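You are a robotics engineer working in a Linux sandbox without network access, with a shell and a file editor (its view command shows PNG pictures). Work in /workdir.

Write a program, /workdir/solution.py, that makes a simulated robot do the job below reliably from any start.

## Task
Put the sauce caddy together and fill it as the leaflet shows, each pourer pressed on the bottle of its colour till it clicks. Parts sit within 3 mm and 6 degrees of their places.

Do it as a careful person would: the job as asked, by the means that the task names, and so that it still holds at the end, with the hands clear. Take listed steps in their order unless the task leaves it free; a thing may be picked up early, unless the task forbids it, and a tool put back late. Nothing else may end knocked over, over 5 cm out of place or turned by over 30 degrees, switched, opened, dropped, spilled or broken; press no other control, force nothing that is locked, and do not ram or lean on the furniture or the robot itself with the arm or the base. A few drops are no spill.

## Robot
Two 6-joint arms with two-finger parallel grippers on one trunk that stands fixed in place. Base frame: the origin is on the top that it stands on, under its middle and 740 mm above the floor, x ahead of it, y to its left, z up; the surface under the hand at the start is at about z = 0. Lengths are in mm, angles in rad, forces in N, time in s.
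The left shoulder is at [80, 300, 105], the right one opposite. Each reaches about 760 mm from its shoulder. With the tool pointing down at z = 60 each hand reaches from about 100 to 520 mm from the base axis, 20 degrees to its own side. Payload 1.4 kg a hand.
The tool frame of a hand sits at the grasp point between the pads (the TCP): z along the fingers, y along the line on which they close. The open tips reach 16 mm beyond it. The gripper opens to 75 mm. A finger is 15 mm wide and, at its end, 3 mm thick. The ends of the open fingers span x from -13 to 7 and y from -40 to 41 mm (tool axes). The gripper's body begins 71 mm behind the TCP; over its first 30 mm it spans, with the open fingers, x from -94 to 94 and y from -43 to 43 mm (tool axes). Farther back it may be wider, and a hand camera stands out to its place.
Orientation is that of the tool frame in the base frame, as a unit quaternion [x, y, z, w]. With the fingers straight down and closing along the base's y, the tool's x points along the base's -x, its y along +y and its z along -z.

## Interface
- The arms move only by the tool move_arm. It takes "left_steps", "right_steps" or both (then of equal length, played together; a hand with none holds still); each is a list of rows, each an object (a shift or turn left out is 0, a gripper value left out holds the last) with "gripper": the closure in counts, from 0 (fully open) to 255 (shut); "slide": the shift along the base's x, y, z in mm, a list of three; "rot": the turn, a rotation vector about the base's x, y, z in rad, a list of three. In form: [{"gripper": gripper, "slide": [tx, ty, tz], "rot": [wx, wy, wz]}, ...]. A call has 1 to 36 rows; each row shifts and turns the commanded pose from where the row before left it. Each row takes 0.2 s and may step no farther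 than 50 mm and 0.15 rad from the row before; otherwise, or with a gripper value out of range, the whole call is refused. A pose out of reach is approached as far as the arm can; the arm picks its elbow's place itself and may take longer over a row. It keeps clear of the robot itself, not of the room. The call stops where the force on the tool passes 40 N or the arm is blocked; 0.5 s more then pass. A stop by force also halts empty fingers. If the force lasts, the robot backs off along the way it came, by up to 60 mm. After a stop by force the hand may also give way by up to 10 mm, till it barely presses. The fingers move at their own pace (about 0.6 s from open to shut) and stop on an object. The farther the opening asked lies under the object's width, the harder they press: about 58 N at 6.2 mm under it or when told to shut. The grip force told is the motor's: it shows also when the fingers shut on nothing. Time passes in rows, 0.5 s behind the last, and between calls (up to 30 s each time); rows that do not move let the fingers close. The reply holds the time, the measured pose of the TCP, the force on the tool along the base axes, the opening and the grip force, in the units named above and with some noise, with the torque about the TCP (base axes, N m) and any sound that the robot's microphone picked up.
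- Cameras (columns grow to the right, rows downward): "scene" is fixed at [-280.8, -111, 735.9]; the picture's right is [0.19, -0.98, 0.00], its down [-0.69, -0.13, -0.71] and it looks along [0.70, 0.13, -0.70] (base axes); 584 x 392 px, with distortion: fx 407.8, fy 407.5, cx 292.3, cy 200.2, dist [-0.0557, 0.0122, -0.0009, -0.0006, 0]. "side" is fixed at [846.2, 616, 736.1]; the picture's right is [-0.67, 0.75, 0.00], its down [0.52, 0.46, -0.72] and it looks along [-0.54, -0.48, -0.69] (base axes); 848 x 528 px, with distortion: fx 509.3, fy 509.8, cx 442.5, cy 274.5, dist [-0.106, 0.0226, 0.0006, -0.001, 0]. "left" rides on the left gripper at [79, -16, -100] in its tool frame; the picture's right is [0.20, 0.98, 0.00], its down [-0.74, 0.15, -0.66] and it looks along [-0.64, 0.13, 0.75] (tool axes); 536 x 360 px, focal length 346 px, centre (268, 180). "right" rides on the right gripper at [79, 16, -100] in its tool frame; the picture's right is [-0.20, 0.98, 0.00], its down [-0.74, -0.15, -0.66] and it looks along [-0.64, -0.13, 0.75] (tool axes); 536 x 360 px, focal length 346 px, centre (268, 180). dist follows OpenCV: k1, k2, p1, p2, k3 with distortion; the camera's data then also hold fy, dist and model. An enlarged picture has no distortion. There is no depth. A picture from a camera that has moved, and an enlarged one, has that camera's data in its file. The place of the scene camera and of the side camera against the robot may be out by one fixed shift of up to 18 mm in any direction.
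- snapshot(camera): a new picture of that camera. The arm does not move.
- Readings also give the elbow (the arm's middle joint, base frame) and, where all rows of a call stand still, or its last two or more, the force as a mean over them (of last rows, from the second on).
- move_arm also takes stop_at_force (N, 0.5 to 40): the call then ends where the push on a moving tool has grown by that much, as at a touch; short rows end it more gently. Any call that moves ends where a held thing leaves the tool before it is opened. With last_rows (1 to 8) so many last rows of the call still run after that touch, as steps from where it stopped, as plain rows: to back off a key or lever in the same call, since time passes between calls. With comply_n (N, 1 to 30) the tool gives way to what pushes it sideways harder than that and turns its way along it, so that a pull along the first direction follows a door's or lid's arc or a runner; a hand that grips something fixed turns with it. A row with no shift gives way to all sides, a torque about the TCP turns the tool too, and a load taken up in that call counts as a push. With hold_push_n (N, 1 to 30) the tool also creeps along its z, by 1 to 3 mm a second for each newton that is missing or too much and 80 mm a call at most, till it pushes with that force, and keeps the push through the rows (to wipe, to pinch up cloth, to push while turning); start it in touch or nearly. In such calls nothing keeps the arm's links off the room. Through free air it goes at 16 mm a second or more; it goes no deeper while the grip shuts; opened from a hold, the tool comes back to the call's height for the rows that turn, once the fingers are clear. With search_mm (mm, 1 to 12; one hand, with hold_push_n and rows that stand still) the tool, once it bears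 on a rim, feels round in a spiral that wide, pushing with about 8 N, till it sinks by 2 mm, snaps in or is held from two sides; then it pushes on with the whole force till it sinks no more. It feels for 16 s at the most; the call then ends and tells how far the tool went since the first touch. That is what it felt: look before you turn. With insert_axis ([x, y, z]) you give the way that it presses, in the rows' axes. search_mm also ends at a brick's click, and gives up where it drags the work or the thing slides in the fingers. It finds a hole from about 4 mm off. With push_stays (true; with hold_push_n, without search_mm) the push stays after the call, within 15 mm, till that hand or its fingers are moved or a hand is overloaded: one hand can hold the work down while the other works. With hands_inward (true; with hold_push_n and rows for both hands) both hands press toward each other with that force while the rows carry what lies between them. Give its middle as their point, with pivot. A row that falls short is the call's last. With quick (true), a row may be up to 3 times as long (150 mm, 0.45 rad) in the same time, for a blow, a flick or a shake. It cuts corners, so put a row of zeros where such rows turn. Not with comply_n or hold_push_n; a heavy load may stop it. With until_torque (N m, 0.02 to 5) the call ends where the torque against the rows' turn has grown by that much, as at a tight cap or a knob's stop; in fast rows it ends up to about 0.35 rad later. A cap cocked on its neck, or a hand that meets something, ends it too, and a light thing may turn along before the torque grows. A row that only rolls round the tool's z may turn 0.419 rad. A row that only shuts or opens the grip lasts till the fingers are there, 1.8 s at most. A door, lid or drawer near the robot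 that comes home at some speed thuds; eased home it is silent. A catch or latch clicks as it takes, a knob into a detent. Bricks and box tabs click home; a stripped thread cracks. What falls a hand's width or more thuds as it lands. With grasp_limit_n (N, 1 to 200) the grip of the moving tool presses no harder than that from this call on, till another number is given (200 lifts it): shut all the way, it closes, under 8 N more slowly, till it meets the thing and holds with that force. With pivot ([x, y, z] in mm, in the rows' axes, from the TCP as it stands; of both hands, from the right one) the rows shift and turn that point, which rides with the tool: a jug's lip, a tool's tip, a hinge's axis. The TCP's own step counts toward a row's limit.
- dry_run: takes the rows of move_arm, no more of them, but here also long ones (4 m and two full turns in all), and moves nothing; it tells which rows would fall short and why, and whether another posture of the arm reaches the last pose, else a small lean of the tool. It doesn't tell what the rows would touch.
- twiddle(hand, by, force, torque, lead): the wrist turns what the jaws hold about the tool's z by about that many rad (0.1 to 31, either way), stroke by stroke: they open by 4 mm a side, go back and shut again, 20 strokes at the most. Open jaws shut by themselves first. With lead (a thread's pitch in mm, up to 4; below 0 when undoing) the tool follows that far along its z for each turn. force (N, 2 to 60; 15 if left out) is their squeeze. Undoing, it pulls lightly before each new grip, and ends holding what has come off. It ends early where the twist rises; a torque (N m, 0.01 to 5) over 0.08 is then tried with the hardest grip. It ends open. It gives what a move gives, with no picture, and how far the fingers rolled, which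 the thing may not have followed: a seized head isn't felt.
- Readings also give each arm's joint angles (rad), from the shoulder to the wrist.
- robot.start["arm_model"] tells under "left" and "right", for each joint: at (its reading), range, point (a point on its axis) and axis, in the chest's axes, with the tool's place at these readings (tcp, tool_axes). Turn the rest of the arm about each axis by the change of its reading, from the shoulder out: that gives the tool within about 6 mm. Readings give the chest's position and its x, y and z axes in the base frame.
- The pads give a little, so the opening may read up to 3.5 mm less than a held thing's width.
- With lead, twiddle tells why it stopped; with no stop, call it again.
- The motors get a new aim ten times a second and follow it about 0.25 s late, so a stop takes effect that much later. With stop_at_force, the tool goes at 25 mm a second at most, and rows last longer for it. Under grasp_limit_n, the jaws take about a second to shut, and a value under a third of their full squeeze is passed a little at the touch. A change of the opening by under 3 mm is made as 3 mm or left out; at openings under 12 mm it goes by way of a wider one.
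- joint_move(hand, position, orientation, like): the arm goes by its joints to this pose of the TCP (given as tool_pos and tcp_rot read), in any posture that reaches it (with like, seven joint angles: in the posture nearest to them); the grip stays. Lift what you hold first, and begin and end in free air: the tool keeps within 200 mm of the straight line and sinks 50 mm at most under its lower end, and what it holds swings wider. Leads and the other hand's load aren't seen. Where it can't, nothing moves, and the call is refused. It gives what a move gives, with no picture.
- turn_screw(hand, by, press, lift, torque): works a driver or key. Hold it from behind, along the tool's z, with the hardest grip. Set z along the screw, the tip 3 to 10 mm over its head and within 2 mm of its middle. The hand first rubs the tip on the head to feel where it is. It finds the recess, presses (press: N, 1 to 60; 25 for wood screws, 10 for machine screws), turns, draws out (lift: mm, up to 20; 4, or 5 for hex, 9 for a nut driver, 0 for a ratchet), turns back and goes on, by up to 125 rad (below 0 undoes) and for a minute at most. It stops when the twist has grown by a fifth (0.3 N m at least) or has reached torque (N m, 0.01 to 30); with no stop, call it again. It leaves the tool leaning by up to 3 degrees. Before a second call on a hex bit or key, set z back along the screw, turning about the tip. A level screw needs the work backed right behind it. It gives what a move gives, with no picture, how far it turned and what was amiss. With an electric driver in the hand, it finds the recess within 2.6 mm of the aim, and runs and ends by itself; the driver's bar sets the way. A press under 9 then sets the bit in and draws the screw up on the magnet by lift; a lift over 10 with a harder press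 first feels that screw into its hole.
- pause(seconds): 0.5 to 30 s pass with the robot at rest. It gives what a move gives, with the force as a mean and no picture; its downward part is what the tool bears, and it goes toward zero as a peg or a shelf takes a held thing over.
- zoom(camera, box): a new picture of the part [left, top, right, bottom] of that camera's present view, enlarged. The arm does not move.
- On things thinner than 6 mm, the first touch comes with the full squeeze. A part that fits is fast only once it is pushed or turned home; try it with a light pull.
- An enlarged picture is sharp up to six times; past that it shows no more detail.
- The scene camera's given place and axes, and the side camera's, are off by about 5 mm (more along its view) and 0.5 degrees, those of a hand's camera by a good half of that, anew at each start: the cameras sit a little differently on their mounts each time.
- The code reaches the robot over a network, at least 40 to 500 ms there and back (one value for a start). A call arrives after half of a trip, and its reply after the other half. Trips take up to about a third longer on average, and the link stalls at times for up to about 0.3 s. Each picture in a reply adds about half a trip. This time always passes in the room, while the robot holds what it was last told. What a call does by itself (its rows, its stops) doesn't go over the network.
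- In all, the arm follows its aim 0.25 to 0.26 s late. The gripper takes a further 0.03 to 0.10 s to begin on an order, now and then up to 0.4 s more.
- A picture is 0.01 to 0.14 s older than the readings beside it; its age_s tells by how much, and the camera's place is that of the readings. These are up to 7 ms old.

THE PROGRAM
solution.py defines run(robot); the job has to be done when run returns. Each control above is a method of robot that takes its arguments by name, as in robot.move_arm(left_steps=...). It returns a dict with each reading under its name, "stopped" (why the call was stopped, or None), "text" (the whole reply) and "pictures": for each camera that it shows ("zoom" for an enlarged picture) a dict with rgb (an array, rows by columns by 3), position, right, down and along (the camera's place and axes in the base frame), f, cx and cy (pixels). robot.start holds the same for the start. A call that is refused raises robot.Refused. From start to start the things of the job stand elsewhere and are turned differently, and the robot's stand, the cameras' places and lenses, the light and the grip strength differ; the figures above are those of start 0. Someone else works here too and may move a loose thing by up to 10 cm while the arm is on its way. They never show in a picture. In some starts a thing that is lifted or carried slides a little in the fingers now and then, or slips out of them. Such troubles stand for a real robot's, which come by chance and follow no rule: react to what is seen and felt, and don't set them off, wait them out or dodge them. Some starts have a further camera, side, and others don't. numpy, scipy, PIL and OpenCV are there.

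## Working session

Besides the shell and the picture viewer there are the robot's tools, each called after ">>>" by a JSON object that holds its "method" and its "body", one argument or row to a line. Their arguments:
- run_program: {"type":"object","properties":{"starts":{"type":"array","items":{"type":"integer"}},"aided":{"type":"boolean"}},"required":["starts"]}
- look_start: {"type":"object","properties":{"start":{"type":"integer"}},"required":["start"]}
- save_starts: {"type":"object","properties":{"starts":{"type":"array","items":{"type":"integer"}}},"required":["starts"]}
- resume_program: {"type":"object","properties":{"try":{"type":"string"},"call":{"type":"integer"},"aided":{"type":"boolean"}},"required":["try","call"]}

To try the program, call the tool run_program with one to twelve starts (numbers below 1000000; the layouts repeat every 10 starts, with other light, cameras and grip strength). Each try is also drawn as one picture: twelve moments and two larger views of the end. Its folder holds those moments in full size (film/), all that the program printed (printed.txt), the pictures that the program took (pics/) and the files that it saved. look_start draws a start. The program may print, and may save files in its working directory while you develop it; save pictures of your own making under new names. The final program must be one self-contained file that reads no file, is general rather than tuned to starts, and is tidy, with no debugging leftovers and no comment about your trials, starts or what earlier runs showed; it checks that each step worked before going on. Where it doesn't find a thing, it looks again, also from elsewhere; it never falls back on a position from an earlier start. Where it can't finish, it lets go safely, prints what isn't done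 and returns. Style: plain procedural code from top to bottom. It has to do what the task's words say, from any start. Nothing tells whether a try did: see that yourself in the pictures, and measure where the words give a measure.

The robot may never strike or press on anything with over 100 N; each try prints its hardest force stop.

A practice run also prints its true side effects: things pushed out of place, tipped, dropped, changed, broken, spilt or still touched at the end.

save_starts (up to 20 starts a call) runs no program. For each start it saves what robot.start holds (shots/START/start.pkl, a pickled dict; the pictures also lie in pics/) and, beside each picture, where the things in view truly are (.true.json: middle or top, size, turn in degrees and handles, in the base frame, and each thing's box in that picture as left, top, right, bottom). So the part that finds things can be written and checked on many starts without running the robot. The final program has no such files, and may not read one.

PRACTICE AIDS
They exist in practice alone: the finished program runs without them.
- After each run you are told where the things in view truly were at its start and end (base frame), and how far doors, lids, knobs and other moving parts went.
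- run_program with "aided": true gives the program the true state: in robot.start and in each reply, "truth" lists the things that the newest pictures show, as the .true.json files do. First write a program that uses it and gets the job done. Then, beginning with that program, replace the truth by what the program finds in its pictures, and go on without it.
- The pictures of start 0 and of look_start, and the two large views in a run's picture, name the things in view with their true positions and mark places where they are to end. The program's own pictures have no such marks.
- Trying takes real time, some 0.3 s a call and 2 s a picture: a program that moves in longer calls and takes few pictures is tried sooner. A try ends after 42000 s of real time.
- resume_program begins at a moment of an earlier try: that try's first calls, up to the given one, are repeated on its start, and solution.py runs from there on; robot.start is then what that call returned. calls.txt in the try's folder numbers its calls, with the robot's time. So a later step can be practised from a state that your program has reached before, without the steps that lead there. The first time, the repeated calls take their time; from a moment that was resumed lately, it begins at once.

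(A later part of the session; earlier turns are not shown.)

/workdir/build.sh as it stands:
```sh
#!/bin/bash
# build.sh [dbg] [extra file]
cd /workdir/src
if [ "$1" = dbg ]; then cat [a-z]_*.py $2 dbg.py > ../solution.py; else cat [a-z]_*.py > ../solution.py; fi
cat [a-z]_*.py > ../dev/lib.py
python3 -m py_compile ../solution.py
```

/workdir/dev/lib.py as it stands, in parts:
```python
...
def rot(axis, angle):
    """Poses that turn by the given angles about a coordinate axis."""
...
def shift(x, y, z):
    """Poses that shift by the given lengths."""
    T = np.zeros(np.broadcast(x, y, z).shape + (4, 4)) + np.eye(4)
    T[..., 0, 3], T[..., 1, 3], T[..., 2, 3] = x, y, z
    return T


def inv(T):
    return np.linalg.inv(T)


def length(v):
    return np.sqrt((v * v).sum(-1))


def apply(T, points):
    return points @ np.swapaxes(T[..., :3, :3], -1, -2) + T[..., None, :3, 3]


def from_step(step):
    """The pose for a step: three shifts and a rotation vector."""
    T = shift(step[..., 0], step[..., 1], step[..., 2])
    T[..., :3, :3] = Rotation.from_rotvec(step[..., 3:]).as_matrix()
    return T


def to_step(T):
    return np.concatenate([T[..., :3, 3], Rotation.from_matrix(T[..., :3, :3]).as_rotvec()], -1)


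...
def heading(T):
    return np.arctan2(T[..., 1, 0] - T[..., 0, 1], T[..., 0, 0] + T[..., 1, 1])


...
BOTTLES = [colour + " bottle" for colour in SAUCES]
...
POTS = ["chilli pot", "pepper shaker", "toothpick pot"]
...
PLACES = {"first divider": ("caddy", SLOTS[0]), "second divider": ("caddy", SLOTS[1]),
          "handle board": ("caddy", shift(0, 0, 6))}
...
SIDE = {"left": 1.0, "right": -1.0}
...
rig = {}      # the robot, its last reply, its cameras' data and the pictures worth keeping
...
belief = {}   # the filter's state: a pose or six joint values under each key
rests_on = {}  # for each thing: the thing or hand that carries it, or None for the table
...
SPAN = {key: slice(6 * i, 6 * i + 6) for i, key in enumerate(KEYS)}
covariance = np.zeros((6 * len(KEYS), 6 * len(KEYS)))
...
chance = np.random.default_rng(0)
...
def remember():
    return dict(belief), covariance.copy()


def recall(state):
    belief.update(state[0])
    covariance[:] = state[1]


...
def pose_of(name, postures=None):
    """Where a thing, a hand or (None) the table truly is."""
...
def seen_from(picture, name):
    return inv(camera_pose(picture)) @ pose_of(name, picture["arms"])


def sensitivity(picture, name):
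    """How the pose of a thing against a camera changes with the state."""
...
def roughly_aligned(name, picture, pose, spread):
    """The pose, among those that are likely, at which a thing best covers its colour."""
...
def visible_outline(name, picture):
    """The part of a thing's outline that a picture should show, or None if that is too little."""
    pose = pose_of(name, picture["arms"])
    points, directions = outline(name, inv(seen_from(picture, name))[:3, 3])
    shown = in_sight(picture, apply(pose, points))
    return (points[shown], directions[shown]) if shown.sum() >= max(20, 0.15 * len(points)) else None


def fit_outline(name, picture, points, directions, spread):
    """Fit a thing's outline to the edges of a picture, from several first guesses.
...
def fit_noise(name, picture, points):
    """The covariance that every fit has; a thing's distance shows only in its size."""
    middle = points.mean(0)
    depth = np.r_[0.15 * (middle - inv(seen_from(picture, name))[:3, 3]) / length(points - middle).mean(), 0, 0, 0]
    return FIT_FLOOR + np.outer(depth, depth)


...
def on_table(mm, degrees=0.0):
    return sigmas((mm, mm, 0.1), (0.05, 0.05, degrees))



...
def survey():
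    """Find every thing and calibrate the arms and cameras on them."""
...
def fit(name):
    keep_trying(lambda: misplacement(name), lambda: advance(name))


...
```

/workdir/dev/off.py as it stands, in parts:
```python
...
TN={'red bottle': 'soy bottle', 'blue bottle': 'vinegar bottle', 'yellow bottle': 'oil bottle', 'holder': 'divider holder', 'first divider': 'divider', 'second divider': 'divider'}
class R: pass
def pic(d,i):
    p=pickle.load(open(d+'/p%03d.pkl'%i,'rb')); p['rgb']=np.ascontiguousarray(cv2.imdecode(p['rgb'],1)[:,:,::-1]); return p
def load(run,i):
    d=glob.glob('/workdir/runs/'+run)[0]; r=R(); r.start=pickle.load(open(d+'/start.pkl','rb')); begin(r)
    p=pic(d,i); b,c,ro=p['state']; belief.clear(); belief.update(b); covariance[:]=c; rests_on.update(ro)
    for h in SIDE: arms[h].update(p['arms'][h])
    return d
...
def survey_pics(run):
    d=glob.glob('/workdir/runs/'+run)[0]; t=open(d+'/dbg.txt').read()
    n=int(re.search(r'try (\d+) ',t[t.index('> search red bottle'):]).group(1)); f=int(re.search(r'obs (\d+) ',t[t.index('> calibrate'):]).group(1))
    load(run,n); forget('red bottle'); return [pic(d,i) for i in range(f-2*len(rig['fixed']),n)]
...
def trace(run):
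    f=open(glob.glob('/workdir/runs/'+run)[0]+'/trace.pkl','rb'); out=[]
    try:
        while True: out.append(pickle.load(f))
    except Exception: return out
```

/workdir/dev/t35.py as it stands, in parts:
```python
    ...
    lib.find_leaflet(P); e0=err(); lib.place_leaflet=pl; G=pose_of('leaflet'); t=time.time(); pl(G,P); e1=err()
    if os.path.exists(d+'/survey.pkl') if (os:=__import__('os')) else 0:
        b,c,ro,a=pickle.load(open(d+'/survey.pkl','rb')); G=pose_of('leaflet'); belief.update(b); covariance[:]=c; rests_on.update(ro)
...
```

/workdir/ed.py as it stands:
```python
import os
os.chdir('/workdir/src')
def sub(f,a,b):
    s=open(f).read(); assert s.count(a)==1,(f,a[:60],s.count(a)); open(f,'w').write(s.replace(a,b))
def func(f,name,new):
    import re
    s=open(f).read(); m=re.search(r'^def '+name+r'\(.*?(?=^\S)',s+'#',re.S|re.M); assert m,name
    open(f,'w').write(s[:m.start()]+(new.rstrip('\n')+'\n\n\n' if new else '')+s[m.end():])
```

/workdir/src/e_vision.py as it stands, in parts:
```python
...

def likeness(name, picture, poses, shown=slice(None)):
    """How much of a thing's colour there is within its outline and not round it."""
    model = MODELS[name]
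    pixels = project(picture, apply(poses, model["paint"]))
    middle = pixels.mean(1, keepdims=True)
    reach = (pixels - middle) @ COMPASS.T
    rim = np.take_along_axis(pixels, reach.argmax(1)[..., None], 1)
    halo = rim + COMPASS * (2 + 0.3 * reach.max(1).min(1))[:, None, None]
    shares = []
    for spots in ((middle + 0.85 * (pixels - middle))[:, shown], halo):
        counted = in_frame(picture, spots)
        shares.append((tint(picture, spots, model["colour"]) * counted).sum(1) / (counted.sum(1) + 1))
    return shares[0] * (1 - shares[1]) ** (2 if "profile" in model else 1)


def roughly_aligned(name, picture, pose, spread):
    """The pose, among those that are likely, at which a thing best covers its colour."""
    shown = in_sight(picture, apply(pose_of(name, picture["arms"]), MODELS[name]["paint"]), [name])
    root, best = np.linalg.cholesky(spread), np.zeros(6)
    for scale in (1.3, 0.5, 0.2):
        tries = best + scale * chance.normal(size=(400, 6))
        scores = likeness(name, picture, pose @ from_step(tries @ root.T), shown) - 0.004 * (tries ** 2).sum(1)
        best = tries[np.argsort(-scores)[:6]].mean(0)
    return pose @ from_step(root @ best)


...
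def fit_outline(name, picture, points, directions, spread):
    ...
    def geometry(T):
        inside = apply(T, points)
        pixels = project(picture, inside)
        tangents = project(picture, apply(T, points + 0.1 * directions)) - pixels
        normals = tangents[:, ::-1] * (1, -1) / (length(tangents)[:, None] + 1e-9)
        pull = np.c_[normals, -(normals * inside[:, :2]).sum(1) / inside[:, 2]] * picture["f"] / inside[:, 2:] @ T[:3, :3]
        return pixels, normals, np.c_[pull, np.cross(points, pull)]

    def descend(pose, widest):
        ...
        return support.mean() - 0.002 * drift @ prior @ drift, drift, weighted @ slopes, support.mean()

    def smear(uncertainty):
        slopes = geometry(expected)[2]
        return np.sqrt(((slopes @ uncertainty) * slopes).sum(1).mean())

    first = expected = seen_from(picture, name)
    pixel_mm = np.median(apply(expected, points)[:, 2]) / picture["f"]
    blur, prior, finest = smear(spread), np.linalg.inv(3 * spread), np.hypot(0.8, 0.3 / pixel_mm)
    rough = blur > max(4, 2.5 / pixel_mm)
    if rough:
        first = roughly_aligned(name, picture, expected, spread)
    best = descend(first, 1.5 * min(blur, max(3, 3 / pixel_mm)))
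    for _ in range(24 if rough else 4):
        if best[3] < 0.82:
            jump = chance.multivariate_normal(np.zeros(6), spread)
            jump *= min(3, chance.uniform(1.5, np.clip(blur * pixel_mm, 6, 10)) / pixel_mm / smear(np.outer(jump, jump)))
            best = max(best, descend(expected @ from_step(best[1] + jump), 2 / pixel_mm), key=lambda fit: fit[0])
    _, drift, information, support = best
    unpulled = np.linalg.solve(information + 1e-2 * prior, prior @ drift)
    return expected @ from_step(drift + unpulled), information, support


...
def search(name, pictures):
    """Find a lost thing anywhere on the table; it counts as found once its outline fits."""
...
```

```bash
cd /workdir
./build.sh dbg; cd dev && cat > t39.py <<'E'
# benchmark of first (rough) fits of the caddy and holder in the fixed cameras
from off import *
import sys,os,time
cases=[]
for d in sorted(glob.glob('/workdir/runs/0[12][0-9]_start*')):
    if not os.path.exists(d+'/survey.pkl') or d.split('/')[-1]<'015' : continue
    t=open(d+'/dbg.txt').read()
    if '> search caddy' not in t: continue
    seg=t[t.index('> search caddy'):t.index('> search holder')]
    ids=sorted({int(i) for i in re.findall(r'obs (\d+) \w+ caddy',seg)})
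    cases.append((d.split('/')[-1],ids))
tot=[];t0=time.time()
for run,ids in cases[int(sys.argv[1])::2]:
    d=load(run,ids[-1]); st=remember(); o=[]
    for i in ids[-len(rig['fixed']):]:
        p=pic(d,i); r=[]
        for seed in range(8):
            recall(st); lib.chance.normal(size=seed); 
            belief['caddy']=belief['caddy']@from_step(lib.chance.normal(size=6)*on_table(3,1.5))
            lines=visible_outline('caddy',p); sl=sensitivity(p,'caddy'); sp=sl@covariance@sl.T+fit_noise('caddy',p,lines[0])
            r.append(fit_outline('caddy',p,*lines,sp)[2])
        r=np.array(r); bad=(r<r.max()-.03).sum(); tot.append(bad); o.append('%s max %.2f bad %d'%(p['camera'],r.max(),bad))
    if sum(tot[-len(o):]): print(run,o,flush=True)
print('bad',sum(tot),'of',8*len(tot),'%.0f s'%(time.time()-t0))
E
(python3 t39.py 0 > /tmp/a.txt 2>&1 & python3 t39.py 1 > /tmp/b.txt 2>&1; wait; cat /tmp/a.txt /tmp/b.txt)
```

```text
Traceback (most recent call last):
  File "/workdir/dev/t39.py", line 20, in <module>
    lines=visible_outline('caddy',p); sl=sensitivity(p,'caddy'); sp=sl@covariance@sl.T+fit_noise('caddy',p,lines[0])
  File "/workdir/dev/lib.py", line 711, in visible_outline
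    shown = in_sight(picture, apply(pose, points))
  File "/workdir/dev/lib.py", line 643, in in_sight
    for solid in STAND + solids_of([name for name in rests_on if name not in ignore], picture["arms"]):
                         ~~~~~~~~~^^^^^^^^^^^^^^^^^^^^^^^^^^^^^^^^^^^^^^^^^^^^^^^^^^^^^^^^^^^^^^^^^^^^
  File "/workdir/dev/lib.py", line 551, in solids_of
    pose = pose_of(name, postures)
  File "/workdir/dev/lib.py", line 484, in pose_of
    return pose_of(rests_on[name], postures) @ belief[name]
                                               ~~~~~~^^^^^^
KeyError: 'holder'
Traceback (most recent call last):
  File "/workdir/dev/t39.py", line 20, in <module>
    lines=visible_outline('caddy',p); sl=sensitivity(p,'caddy'); sp=sl@covariance@sl.T+fit_noise('caddy',p,lines[0])
  File "/workdir/dev/lib.py", line 711, in visible_outline
    shown = in_sight(picture, apply(pose, points))
  File "/workdir/dev/lib.py", line 643, in in_sight
    for solid in STAND + solids_of([name for name in rests_on if name not in ignore], picture["arms"]):
                         ~~~~~~~~~^^^^^^^^^^^^^^^^^^^^^^^^^^^^^^^^^^^^^^^^^^^^^^^^^^^^^^^^^^^^^^^^^^^^
  File "/workdir/dev/lib.py", line 551, in solids_of
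    pose = pose_of(name, postures)
  File "/workdir/dev/lib.py", line 484, in pose_of
    return pose_of(rests_on[name], postures) @ belief[name]
                                               ~~~~~~^^^^^^
KeyError: 'holder'
```

```bash
cd /workdir/dev && sed -i 's/belief.clear(); belief.update(b); covariance\[:\]=c; rests_on.update(ro)/belief.update(b); covariance[:]=c; rests_on.update(ro)/' off.py && (python3 t39.py 0 > /tmp/a.txt 2>&1 & python3 t39.py 1 > /tmp/b.txt 2>&1; wait; cat /tmp/a.txt /tmp/b.txt)
```

```text
015_start38 ['scene max 0.85 bad 0', 'side max 0.86 bad 3']
015_start42 ['scene max 0.85 bad 1', 'side max 0.85 bad 0']
015_start44 ['scene max 0.85 bad 1', 'side max 0.86 bad 0']
015_start51 ['scene max 0.84 bad 0', 'side max 0.86 bad 1']
017_start42 ['scene max 0.85 bad 1', 'side max 0.85 bad 2']
017_start49 ['scene max 0.85 bad 0', 'side max 0.85 bad 5']
020_start49 ['scene max 0.85 bad 0', 'side max 0.85 bad 4']
020_start60 ['scene max 0.85 bad 0', 'side max 0.85 bad 4']
020_start64 ['scene max 0.86 bad 0', 'side max 0.85 bad 6']
bad 28 of 192 33 s
017_start38 ['scene max 0.85 bad 0', 'side max 0.86 bad 4']
017_start47 ['scene max 0.84 bad 2', 'side max 0.85 bad 0']
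017_start51 ['scene max 0.84 bad 0', 'side max 0.86 bad 2']
020_start45 ['scene max 0.84 bad 5', 'side max 0.86 bad 0']
020_start56 ['scene max 0.82 bad 1', 'side max 0.83 bad 1']
020_start61 ['scene max 0.85 bad 0', 'side max 0.86 bad 5']
020_start63 ['scene max 0.85 bad 1', 'side max 0.79 bad 2']
020_start67 ['scene max 0.85 bad 4', 'side max 0.83 bad 1']
bad 28 of 176 38 s
```

```bash
cd /workdir && cp -r src src_020 && cat > e_tmp.py <<'E'
from ed import *
sub('e_vision.py','''            jump = chance.multivariate_normal(np.zeros(6), spread)
            jump *= min(3, chance.uniform(1.5, np.clip(blur * pixel_mm, 6, 10)) / pixel_mm / smear(np.outer(jump, jump)))
            best = max(''','''            size = chance.uniform(1, np.clip(blur * pixel_mm, 4, 6)) / pixel_mm
            jump = chance.multivariate_normal(np.zeros(6), np.linalg.inv(motion / size ** 2 + prior / 2))
            best = max(''')
sub('e_vision.py','''    def smear(uncertainty):
        slopes = geometry(expected)[2]
        return np.sqrt(((slopes @ uncertainty) * slopes).sum(1).mean())

''','')
sub('e_vision.py','''    blur, prior, finest = smear(spread), np''','''    motion = geometry(expected)[2].T @ geometry(expected)[2] / len(points)  # pixels squared for a step
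    blur, prior, finest = np.sqrt(np.trace(motion @ spread)), np''')
E
python3 e_tmp.py; ./build.sh dbg; cd dev; (python3 t39.py 0 > /tmp/a.txt 2>&1 & python3 t39.py 1 > /tmp/b.txt 2>&1; wait; cat /tmp/a.txt /tmp/b.txt)
```

```text
015_start38 ['scene max 0.85 bad 1', 'side max 0.86 bad 2']
015_start42 ['scene max 0.85 bad 0', 'side max 0.85 bad 1']
015_start51 ['scene max 0.84 bad 0', 'side max 0.86 bad 3']
017_start49 ['scene max 0.85 bad 0', 'side max 0.83 bad 7']
017_start56 ['scene max 0.82 bad 1', 'side max 0.83 bad 0']
020_start49 ['scene max 0.85 bad 0', 'side max 0.85 bad 7']
020_start60 ['scene max 0.85 bad 0', 'side max 0.85 bad 1']
020_start64 ['scene max 0.86 bad 0', 'side max 0.85 bad 2']
bad 25 of 192 30 s
015_start43 ['scene max 0.85 bad 0', 'side max 0.84 bad 3']
017_start38 ['scene max 0.85 bad 1', 'side max 0.86 bad 3']
020_start45 ['scene max 0.84 bad 6', 'side max 0.86 bad 1']
020_start61 ['scene max 0.85 bad 0', 'side max 0.86 bad 4']
020_start63 ['scene max 0.85 bad 0', 'side max 0.79 bad 3']
020_start67 ['scene max 0.85 bad 1', 'side max 0.83 bad 0']
bad 22 of 176 34 s
```

```bash
cd /workdir/dev && cat > t40.py <<'E'
from off import *
import sys
for run,i in (('020_start49',3),('020_start45',2),('020_start61',3)):
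    d=load(run,3); st=remember(); p=pic(d,i); R=[]
    for seed in range(6):
        recall(st); belief['caddy']=belief['caddy']@from_step(lib.chance.normal(size=6)*on_table(3,1.5))
        lines=visible_outline('caddy',p); sl=sensitivity(p,'caddy'); sp=sl@covariance@sl.T+fit_noise('caddy',p,lines[0])
        ra=roughly_aligned('caddy',p,seen_from(p,'caddy'),sp)
        R.append((fit_outline('caddy',p,*lines,sp),ra,seen_from(p,'caddy')))
    B=max(R,key=lambda r:r[0][2])[0][0]; print(run,p['camera'],'px mm',B[2,3]/p['f'])
    f=lambda T:np.r_[T[:3,3]-B[:3,3],np.degrees(length(to_step(T@inv(B))[3:]))].round(1)
    for r,ra,e in R: print('  %.2f'%r[2],f(r[0]),'rough',f(ra),'exp',f(e))
E
python3 t40.py
```

```text
020_start49 side px mm 0.4502085091869555
  0.70 [-10.9  18.1 -13.8   0.3] rough [-14.   11.    2.1   2.7] exp [-6.1  4.5  3.7  1. ]
  0.70 [-10.9  18.  -14.5   0.6] rough [-15.3  13.5   1.5   0.2] exp [-9.7  6.2  2.3  3.1]
  0.70 [-10.9  18.1 -13.8   0.2] rough [-12.5  13.1  -0.    2.9] exp [-6.4  5.4  3.2  4.5]
  0.85 [0. 0. 0. 0.] rough [-14.8  10.5   5.3   4.2] exp [-10.5   6.3   2.3   2. ]
  0.70 [-10.9  18.  -13.7   0.2] rough [-12.7  11.2   3.    1.3] exp [-2.1  6.5  1.9  2.6]
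  0.71 [-14.   23.4 -19.    0.3] rough [-13.4  12.1   0.7   0.3] exp [-6.2  8.1  0.9  2.4]
020_start45 scene px mm 0.5947382643249177
  0.84 [-0. -0. -0.  0.] rough [-10.4   7.7  17.6   1.3] exp [-4.5  2.   7.8  1.5]
  0.84 [-0.  0. -0.  0.] rough [-9.7  8.5 21.6  3. ] exp [-3.8  0.5  9.9  0.5]
  0.79 [ 3.7  1.4 29.3  1.9] rough [-9.3  7.8 17.4  0.7] exp [-7.1 -1.6 12.4  1.6]
  0.84 [0. 0. 0. 0.] rough [-10.7   6.1  27.1   0.3] exp [-11.8  -4.   15.6   1.9]
  0.75 [ 1.8  4.6 25.1  0.6] rough [-9.4  8.2 18.6  0.4] exp [-2.9 -2.8 13.8  0.4]
  0.74 [-2.8  4.  52.6  1. ] rough [-10.8   8.9  16.1   0.6] exp [-8.  -0.6 10.9  1. ]
020_start61 side px mm 0.4480865090922257
  0.86 [-0. -0.  0.  0.] rough [-12.3   4.6  12.9   0.6] exp [-7.9  1.2 10.2  0.9]
  0.72 [-9.  10.5 66.7  1.1] rough [-12.5   7.1  13.2   0.8] exp [-2.   2.7  8.7  1.6]
  0.72 [-8.6  9.8 67.1  0.5] rough [-12.7   6.4  10.4   0.9] exp [-2.6  0.3 10.7  1.2]
  0.73 [-8.9 10.3 67.3  0.9] rough [-14.1   9.6  11.7   0.7] exp [-5.   3.4  8.5  2.4]
  0.72 [-4.3  5.6 30.8  1. ] rough [-13.4   8.9  11.8   0.4] exp [-9.7  5.3  6.9  0.9]
  0.86 [0. 0. 0. 0.] rough [-14.3   9.4  19.9   0.7] exp [-9.6  3.2  8.5  1. ]
```

```bash
cd /workdir && cat > dev/t39.py <<'E'
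# benchmark of first (rough) fits: caddy in fixed cameras, first hand views, holder
from off import *
import sys,os,time,json
cases=[]
for d in sorted(glob.glob('/workdir/runs/0[12][0-9]_start*')):
    if not os.path.exists(d+'/survey.pkl') or d.split('/')[-1]<'015' : continue
    t=open(d+'/dbg.txt').read(); run=d.split('/')[-1]
    if '> search caddy' not in t: continue
    seg=t[t.index('> search caddy'):t.index('> search holder')]; n=2 if ' side ' in seg else 1
    ids=sorted({int(i) for i in re.findall(r'obs (\d+) \w+ caddy',seg)})
    cases+=[(run,ids[-1],i,'caddy','fixed') for i in ids[-n:]]
    cal=t[t.index('> calibrate'):]
    for h in SIDE: i=int(re.search(r'obs (\d+) %s caddy'%h,cal).group(1)); cases.append((run,i,i,'caddy','hand'))
    seg=t[t.index('> search holder'):t.index('> calibrate')]; ids=sorted({int(i) for i in re.findall(r'obs (\d+) \w+ holder',seg)})
    if ids[-1]<9 and run!='020_start61': cases+=[(run,ids[-1],i,'holder','holder') for i in ids[-n:] if i>=2]
f='/tmp/best%s.json'%sys.argv[1]; best=json.load(open(f)) if os.path.exists(f) else {}
tot={};t0=time.time()
for run,k,i,name,kind in cases[int(sys.argv[1])::2]:
    d=load(run,k); st=remember(); p=pic(d,i); r=[]
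    for seed in range(6):
        recall(st); belief[name]=belief[name]@from_step(lib.chance.normal(size=6)*on_table(4,2)*(kind!='hand'))
        lines=visible_outline(name,p)
        if not lines: continue
        sl=sensitivity(p,name); sp=sl@covariance@sl.T+fit_noise(name,p,lines[0])
        r.append(fit_outline(name,p,*lines,sp)[2])
    if not r: continue
    key='%s %d %s'%(run,i,name); r=np.array(r); best[key]=max(best.get(key,0),r.max()); bad=(r<best[key]-.04).sum(); tot.setdefault(kind,[]).append(bad)
    if bad>1 and len(sys.argv)>2: print(key,p['camera'],'%.2f'%best[key],r,flush=True)
json.dump(best,open(f,'w'))
print({k:'%d/%d'%(sum(v),6*len(v)) for k,v in tot.items()},'%.0f s'%(time.time()-t0))
E
cat > two.sh <<'E'
#!/bin/bash
# two.sh script [args]: run halves 0 and 1 in parallel
cd /workdir/dev; s=$1; shift
OMP_NUM_THREADS=1 python3 $s 0 "$@" > /tmp/a.txt 2>&1 & OMP_NUM_THREADS=1 python3 $s 1 "$@" > /tmp/b.txt 2>&1; wait; cat /tmp/a.txt /tmp/b.txt
E
chmod +x two.sh; ./two.sh t39.py
cat > e_tmp.py <<'E'
from ed import *
sub('e_vision.py','def likeness(name, picture, poses, shown=slice(None)):','def likeness(name, picture, poses, shown=slice(None), margin=0.3):')
sub('e_vision.py','(2 + 0.3 * reach','(2 + margin * reach')
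sub('e_vision.py','middle + 0.85 * (pixels','middle + (1 - margin / 2) * (pixels')
sub('e_vision.py','''    for scale in (1.3, 0.5, 0.2):
        tries = best + scale * chance.normal(size=(400, 6))
        scores = likeness(name, picture, pose @ from_step(tries @ root.T), shown)''','''    for scale, margin in ((1.3, 0.3), (0.5, 0.1), (0.25, 0.03), (0.15, 0.03)):
        tries = best + scale * chance.normal(size=(400, 6))
        scores = likeness(name, picture, pose @ from_step(tries @ root.T), shown, margin)''')
E
python3 e_tmp.py; ./build.sh dbg; ./two.sh t39.py v; cd dev; python3 t40.py
```

```text
{'fixed': '17/138', 'hand': '4/138', 'holder': '4/132'} 93 s
{'fixed': '17/138', 'hand': '16/138', 'holder': '3/126'} 90 s
017_start38 3 caddy side 0.86 [0.8  0.8  0.86 0.85 0.84 0.8 ]
017_start49 3 caddy side 0.86 [0.71 0.83 0.68 0.69 0.85 0.83]
{'fixed': '7/138', 'hand': '1/138', 'holder': '0/132'} 110 s
015_start38 3 caddy side 0.86 [0.85 0.86 0.84 0.79 0.8  0.78]
017_start42 10 caddy left 0.85 [0.85 0.85 0.76 0.85 0.77 0.85]
020_start49 10 caddy left 0.84 [0.65 0.65 0.84 0.65 0.84 0.65]
{'fixed': '4/138', 'hand': '6/138', 'holder': '0/126'} 103 s
020_start49 side px mm 0.45025028896597363
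  0.82 [ 0.3  1.8 29.6  1. ] rough [-13.8  -1.4   7.3   1.3] exp [-6.   4.5  3.6  1. ]
  0.85 [0. 0. 0. 0.] rough [-13.5  -2.6  -3.3   0.9] exp [-1.8  6.1  2.5  1.3]
  0.85 [-0. -0. -0.  0.] rough [-11.1  -1.9  10.9   0.5] exp [-0.7  5.3  2.9  4.1]
  0.83 [ 0.3  1.8 29.8  1. ] rough [-11.2  -3.3   8.1   0.2] exp [-2.8  4.9  3.3  0.8]
  0.72 [-3.3  5.6 -4.4  0.2] rough [-13.3  -2.    0.2   1.4] exp [-6.1  6.3  2.   0.4]
  0.85 [ 0.  -0.  -0.1  0. ] rough [-11.5  -0.9  12.6   0.6] exp [-8.6  4.6  3.5  2.6]
020_start45 scene px mm 0.594741523736505
  0.84 [-0.  0. -0.  0.] rough [-0.5  1.8 24.4  0.4] exp [-6.9 -4.9 16.5  1.3]
  0.84 [-0. -0.  0.  0.] rough [ 0.2  1.8 25.2  0.6] exp [-5.8  1.   9.4  1.4]
  0.84 [-0.  0.  0.  0.] rough [-0.6  1.3 19.3  0.6] exp [-4.9  3.8  6.   1. ]
  0.84 [0. 0. 0. 0.] rough [-0.5  1.4 18.3  0.6] exp [-4.8 -0.9 11.5  0.4]
  0.84 [-0. -0. -0.  0.] rough [-0.6  1.6 21.2  0.7] exp [-9.8 -1.3 12.   0.4]
  0.84 [0. 0. 0. 0.] rough [-0.3  1.8 20.4  0.4] exp [-2.2 -1.  12.   0.7]
020_start61 side px mm 0.44811235863366106
  0.86 [ 0. -0. -0.  0.] rough [-0.6  2.3 22.8  0.4] exp [-8.5  2.3  9.   0.3]
  0.86 [ 0. -0. -0.  0.] rough [-1.   2.6 20.   0.5] exp [-6.4  3.5  8.1  0.5]
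  0.86 [ 0.  0. -0.  0.] rough [-0.7  2.5 18.7  0.3] exp [-6.1  2.8  8.7  0.3]
  0.86 [ 0.   0.  -0.1  0. ] rough [-0.6  2.8 19.2  0.3] exp [-4.1 -1.  11.6  0.9]
  0.86 [0. 0. 0. 0.] rough [-1.   2.5 22.4  0.3] exp [-18.9   6.3   5.9   0.5]
  0.86 [ 0. -0.  0.  0.] rough [-0.6  2.6 20.4  0.2] exp [-6.7  3.8  7.9  0.2]
```

```bash
cd /workdir && cat > e_tmp.py <<'E'
from ed import *
sub('e_vision.py','''    for _ in range(24 if rough else 4):
        if best[3] < 0.82:
            size = chance.uniform(1, np.clip(blur * pixel_mm, 4, 6)) / pixel_mm
            jump = chance.multivariate_normal(np.zeros(6), np.linalg.inv(motion / size ** 2 + prior / 2))
            best = max(best, descend(expected @ from_step(best[1] + jump), 2 / pixel_mm), key=lambda fit: fit[0])
''','''    for attempt in range(40 if rough else 4):
        if best[3] < (0.85 if rough else 0.82):
            size = chance.uniform(1, np.clip(blur * pixel_mm, 4, 6)) / pixel_mm
            jump = chance.multivariate_normal(np.zeros(6), np.linalg.inv(motion / size ** 2 + prior / 2))
            start = expected @ from_step(best[1] + jump) if attempt % 4 != 3 else roughly_aligned(name, picture, expected, spread) if rough else expected @ from_step(jump)
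            best = max(best, descend(start, chance.uniform(1, 3) / pixel_mm), key=lambda fit: fit[0])
''')
E
python3 e_tmp.py; ./build.sh dbg; ./two.sh t39.py v; cat > e_tmp.py <<'E'
from ed import *
sub('e_vision.py','''            start = expected @ from_step(best[1] + jump) if attempt % 4 != 3 else roughly_aligned(name, picture, expected, spread) if rough else expected @ from_step(jump)
''','''            start = expected @ from_step(best[1] + jump)
''')
E
python3 e_tmp.py; ./build.sh dbg; ./two.sh t39.py v
```

```text
{'fixed': '2/138', 'hand': '0/138', 'holder': '1/132'} 382 s
{'fixed': '1/138', 'hand': '1/138', 'holder': '0/126'} 396 s
Still running in the background as job /tmp/bash_jobs.1000/24b596cb805c (pid 7175).
```

```bash
cat /tmp/bash_jobs.1000/24b596cb805c/stdout
```

```text
{'fixed': '2/138', 'hand': '0/138', 'holder': '1/132'} 382 s
{'fixed': '1/138', 'hand': '1/138', 'holder': '0/126'} 396 s
{'fixed': '1/138', 'hand': '0/138', 'holder': '0/132'} 213 s
015_start38 3 caddy side 0.86 [0.78 0.8  0.86 0.86 0.85 0.84]
015_start43 5 holder side 0.79 [0.75 0.73 0.76 0.77 0.73 0.77]
{'fixed': '2/138', 'hand': '1/138', 'holder': '2/126'} 219 s
```

```bash
cd /workdir/dev && cat > t41.py <<'E'
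from off import *
import os,sys
E={};TT={}
for d in sorted(glob.glob('/workdir/runs/'+(sys.argv[1] if len(sys.argv)>1 else '0[12][0-9]')+'_start*')):
    if not os.path.exists(d+'/end.pkl') or 'filled' not in open(d+'/printed.txt').read(): continue
    run=d.split('/')[-1]; last=int(sorted(glob.glob(d+'/p[0-9]*.pkl'))[-1][-7:-4]); load(run,last); tr=pic(d,last)['truth']
    b,c,ro,_=pickle.load(open(d+'/end.pkl','rb')); belief.update(b); rests_on.update(ro); covariance[:]=c
    T={t['name']:t for t in tr}
    if 'caddy' not in T: continue
    # heading: belief is steadier than the rounded truth
    hb=np.degrees(heading(pose_of('caddy'))); C=shift(*T['caddy']['centre'][:2],0)@rot(Z,np.radians(T['caddy']['yaw'])); o=[]
    for n in BOTTLES+POTS:
        if TN.get(n,n) not in T: continue
        t=apply(inv(C),np.array([T[TN.get(n,n)]['centre']],float))[0,:2]; e=belief[n][:2,3]-t; E.setdefault(n,[]).append(e); TT.setdefault(n,[]).append(t-PLACES[n][1][:2,3]); o.append('%4.1f,%4.1f'%tuple(e))
    print(run,len(rig['fixed']),' | '.join(o),'sig',np.sqrt(np.diag(covariance)[SPAN['chilli pot']][:2]))
for n in E: e=np.array(E[n]); t=np.array(TT[n]); print(n,'belief-true mean',e.mean(0),'sd',e.std(0),' true off mean',t.mean(0),'sd',t.std(0),'max %.1f'%length(t).max())
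E
python3 t41.py
```

```text
017_start38 2 -0.3, 0.3 |  0.2,-0.1 |  0.2,-0.9 | -0.5, 0.3 | -0.4,-1.0 |  0.1,-1.1 sig [0.24 0.2 ]
017_start42 2 -0.2, 0.6 | -0.1,-0.9 |  0.2,-0.7 | -0.6,-0.1 | -1.0,-0.6 | -0.3,-0.9 sig [0.23 0.29]
017_start47 2 -1.3,-0.9 | -0.1,-0.3 | -0.7, 0.5 | -0.6,-0.9 |  0.0,-0.7 |  0.1, 0.3 sig [0.28 0.28]
017_start49 2  0.2,-1.2 | -0.1,-1.0 |  0.8,-0.8 |  0.7,-1.9 |  0.2,-0.7 |  1.1,-0.8 sig [0.23 0.23]
017_start51 2 -0.2,-0.8 |  0.4,-0.2 |  0.4,-1.0 |  0.1,-0.5 |  0.5,-1.3 |  0.6,-0.5 sig [0.24 0.23]
017_start56 2 -0.0,-0.2 |  0.2, 0.4 | -0.1, 0.1 |  0.4,-0.5 |  0.7,-0.2 |  0.8,-0.6 sig [0.29 0.38]
020_start45 2  0.1, 0.4 |  0.7, 0.1 |  0.9,-0.9 |  0.6, 0.5 |  0.1,-0.4 |  0.7,-0.5 sig [0.24 0.26]
020_start49 2 -0.7,-1.3 |  0.0,-1.0 |  0.4,-0.2 |  0.2,-1.8 |  0.5,-1.1 |  0.1,-0.5 sig [0.24 0.23]
020_start60 2  1.0,-0.7 |  0.2,-0.6 |  0.6,-0.2 |  0.1,-1.5 |  0.2,-0.5 |  0.4,-0.2 sig [0.23 0.27]
020_start62 2 -0.5,-1.6 | -0.7, 0.1 | -0.7,-0.3 | -0.2,-1.3 | -0.2,-1.3 | -0.2, 0.1 sig [0.23 0.32]
020_start64 2  0.4,-0.2 | -0.2,-0.4 |  0.0,-0.9 | -0.7,-0.3 | -0.7,-1.1 | -0.5,-0.5 sig [0.23 0.27]
020_start67 2 -0.4,-0.8 | -0.4, 0.3 |  0.1,-0.3 |  0.1,-0.7 |  0.3,-0.4 | -0.3,-0.6 sig [0.26 0.3 ]
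020_start68 2 -0.0,-0.6 |  0.2,-0.2 | -0.3,-1.5 | -0.3,-0.6 | -0.2,-1.5 |  0.6,-0.7 sig [0.38 0.36]
red bottle belief-true mean [-0.15 -0.54] sd [0.54 0.67]  true off mean [0.21 0.26] sd [0.84 0.85] max 2.3
blue bottle belief-true mean [ 0.02 -0.28] sd [0.34 0.46]  true off mean [0.06 0.11] sd [0.94 1.09] max 2.1
yellow bottle belief-true mean [ 0.14 -0.55] sd [0.47 0.51]  true off mean [-0.47  0.48] sd [0.91 1.  ] max 2.8
chilli pot belief-true mean [-0.06 -0.71] sd [0.45 0.72]  true off mean [0.39 0.92] sd [0.85 0.96] max 2.7
pepper shaker belief-true mean [-0.   -0.84] sd [0.47 0.4 ]  true off mean [-0.07  0.53] sd [0.88 0.82] max 2.4
toothpick pot belief-true mean [ 0.23 -0.51] sd [0.46 0.37]  true off mean [-0.56  0.11] sd [0.58 0.62] max 1.7
```

```bash
cd /workdir && python3 - <<'E'
import pickle,glob
for f in sorted(glob.glob('shots/*/start.pkl')+glob.glob('runs/*/start.pkl')):
    s=pickle.load(open(f,'rb'))
    if 'side' not in s['pictures']: print('no side',f)
print(len(glob.glob('shots/*/start.pkl')+glob.glob('runs/*/start.pkl')))
E
du -sh runs; df -h /workdir | tail -1
```

```text
65
6.6G	runs
/dev/vda        252G  8.0G   74G  10% /
```

>>> {"method": "save_starts", "body": {
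  "starts": [1000,2001,3002,40003,50004,600005,700006,999997,123458,54329,101,212,323,434]
}}

```text
shots/1000: start.pkl, pics/000_scene.true.json, pics/000_right.true.json, pics/000_left.true.json, pics/000_side.true.json
shots/2001: start.pkl, pics/000_scene.true.json, pics/000_right.true.json, pics/000_left.true.json, pics/000_side.true.json
shots/3002: start.pkl, pics/000_scene.true.json, pics/000_right.true.json, pics/000_left.true.json, pics/000_side.true.json
shots/40003: start.pkl, pics/000_scene.true.json, pics/000_right.true.json, pics/000_left.true.json, pics/000_side.true.json
shots/50004: start.pkl, pics/000_scene.true.json, pics/000_right.true.json, pics/000_left.true.json, pics/000_side.true.json
shots/600005: start.pkl, pics/000_scene.true.json, pics/000_right.true.json, pics/000_left.true.json, pics/000_side.true.json
shots/700006: start.pkl, pics/000_scene.true.json, pics/000_right.true.json, pics/000_left.true.json, pics/000_side.true.json
shots/999997: start.pkl, pics/000_scene.true.json, pics/000_right.true.json, pics/000_left.true.json, pics/000_side.true.json
shots/123458: start.pkl, pics/000_scene.true.json, pics/000_right.true.json, pics/000_left.true.json, pics/000_side.true.json
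shots/54329: start.pkl, pics/000_scene.true.json, pics/000_right.true.json, pics/000_left.true.json, pics/000_side.true.json
shots/101: start.pkl, pics/000_scene.true.json, pics/000_right.true.json, pics/000_left.true.json, pics/000_side.true.json
shots/212: start.pkl, pics/000_scene.true.json, pics/000_right.true.json, pics/000_left.true.json, pics/000_side.true.json
shots/323: start.pkl, pics/000_scene.true.json, pics/000_right.true.json, pics/000_left.true.json, pics/000_side.true.json
shots/434: start.pkl, pics/000_scene.true.json, pics/000_right.true.json, pics/000_left.true.json, pics/000_side.true.json
```

```bash
cd /workdir && grep -E "^ *(8[01][0-9]) " runs/020_start60/dbg.txt | grep "obs.*chilli" | sed 's/  */ /g' | cut -c1-120 | head -20; cd dev; python3 - <<'E'
from off import *
for c,st,k,r in trace('020_start60'):
    if 796<r['time']<821: print(c,st[-3:],r['time'],r['left_width'],r['left_grasp_force'],r['left_tool_pos'],r.get('heard'))
E
```

```text
 810 obs 264 side chilli pot NO sup 0.36 d2 10 n 163 step [ 2.5 -1.2 1.7 0.1 -0.5 -0.1] sig [3. 2.9 5. ]
 810 obs 262 left chilli pot NO sup 0.38 d2 9 n 100 step [ 0.1 -1.3 0.1 0.5 0.4 0. ] sig [1.2 0.6 1. ]
 810 obs 263 scene chilli pot NO sup 0.47 d2 13 n 127 step [-3.3 5.4 -0.3 0.2 0.3 0.1] sig [2.8 6.1 5.1]
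 810 obs 264 side chilli pot NO sup 0.41 d2 45 n 163 step [-9.1 1.4 -4.8 -0.5 2.2 0.1] sig [3.3 2.9 5. ]
 810 obs 262 left chilli pot NO sup 0.39 d2 13 n 100 step [-2.1 -1.6 1.6 0.2 -0.8 0. ] sig [1.9 0.6 1.4]
 810 obs 263 scene chilli pot NO sup 0.53 d2 83 n 125 step [-24.7 25.9 -21.8 0.2 7.9 0.2] sig [3.1 6.1 5.2]
 810 obs 264 side chilli pot NO sup 0.53 d2 37 n 163 step [-4.9 4.7 -8.5 -0.3 -6.9 0. ] sig [5.5 2.9 5.8]
 810 obs 262 left chilli pot NO sup 0.62 d2 39 n 100 step [-7.2 4. -7.1 -0.4 -0.1 -0.1] sig [4.8 0.9 3.2]
 810 obs 263 scene chilli pot OK sup 0.53 d2 15 n 125 step [-18.6 0.8 -2.1 -0.1 10.2 -0. ] sig [5.4 6.1 5.9]
 810 obs 264 side chilli pot OK sup 0.61 d2 29 n 163 step [-21. 5.7 -19.9 4.6 3.2 0. ] sig [11.6 3.3 8.8]
 810 obs 262 left chilli pot OK sup 0.60 d2 30 n 71 step [ 0.5 2. 2.2 -1.2 -0.6 -0.1] sig [1.4 1.3 2.3]
 810 obs 263 scene chilli pot OK sup 0.54 d2 10 n 78 step [-1.5 2. 1.9 -0.1 -0.1 -0.3] sig [2.3 5.7 5.5]
704 ['pick_up', 'slide_to', 'send'] 797.0 43.5 34.5 [18.5, 153.3, 70.3] None
705 ['g', 'travel', 'send'] 798.9 23.1 0.1 [34.0, 155.9, 90.6] None
706 ['recover', 'slide_to', 'send'] 800.5 0.0 44.2 [35.1, 156.4, 140.4] None
721 ['g', 'travel', 'send'] 809.5 0.0 44.2 [347.3, 134.1, 117.8] None
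725 ['line_up', 'slide_to', 'send'] 812.6 0.0 44.4 [340.6, 122.3, 127.1] None
726 ['settle', 'slide_to', 'send'] 813.5 0.0 43.7 [339.9, 121.5, 127.0] None
727 ['settle', 'slide_to', 'send'] 814.3 0.0 45.0 [337.9, 122.6, 125.6] None
728 ['settle', 'slide_to', 'send'] 815.1 0.0 44.4 [338.5, 122.3, 126.3] None
729 ['settle', 'slide_to', 'send'] 815.9 0.0 44.3 [338.1, 121.6, 126.1] None
730 ['settle', 'slide_to', 'send'] 816.7 0.0 44.6 [338.6, 121.3, 127.2] None
731 ['lead_in', 'slide_to', 'send'] 819.1 0.0 44.2 [338.4, 121.1, 85.9] None
732 ['recover', 'slide_to', 'send'] 820.9 0.0 44.8 [338.1, 121.0, 136.2] None
```

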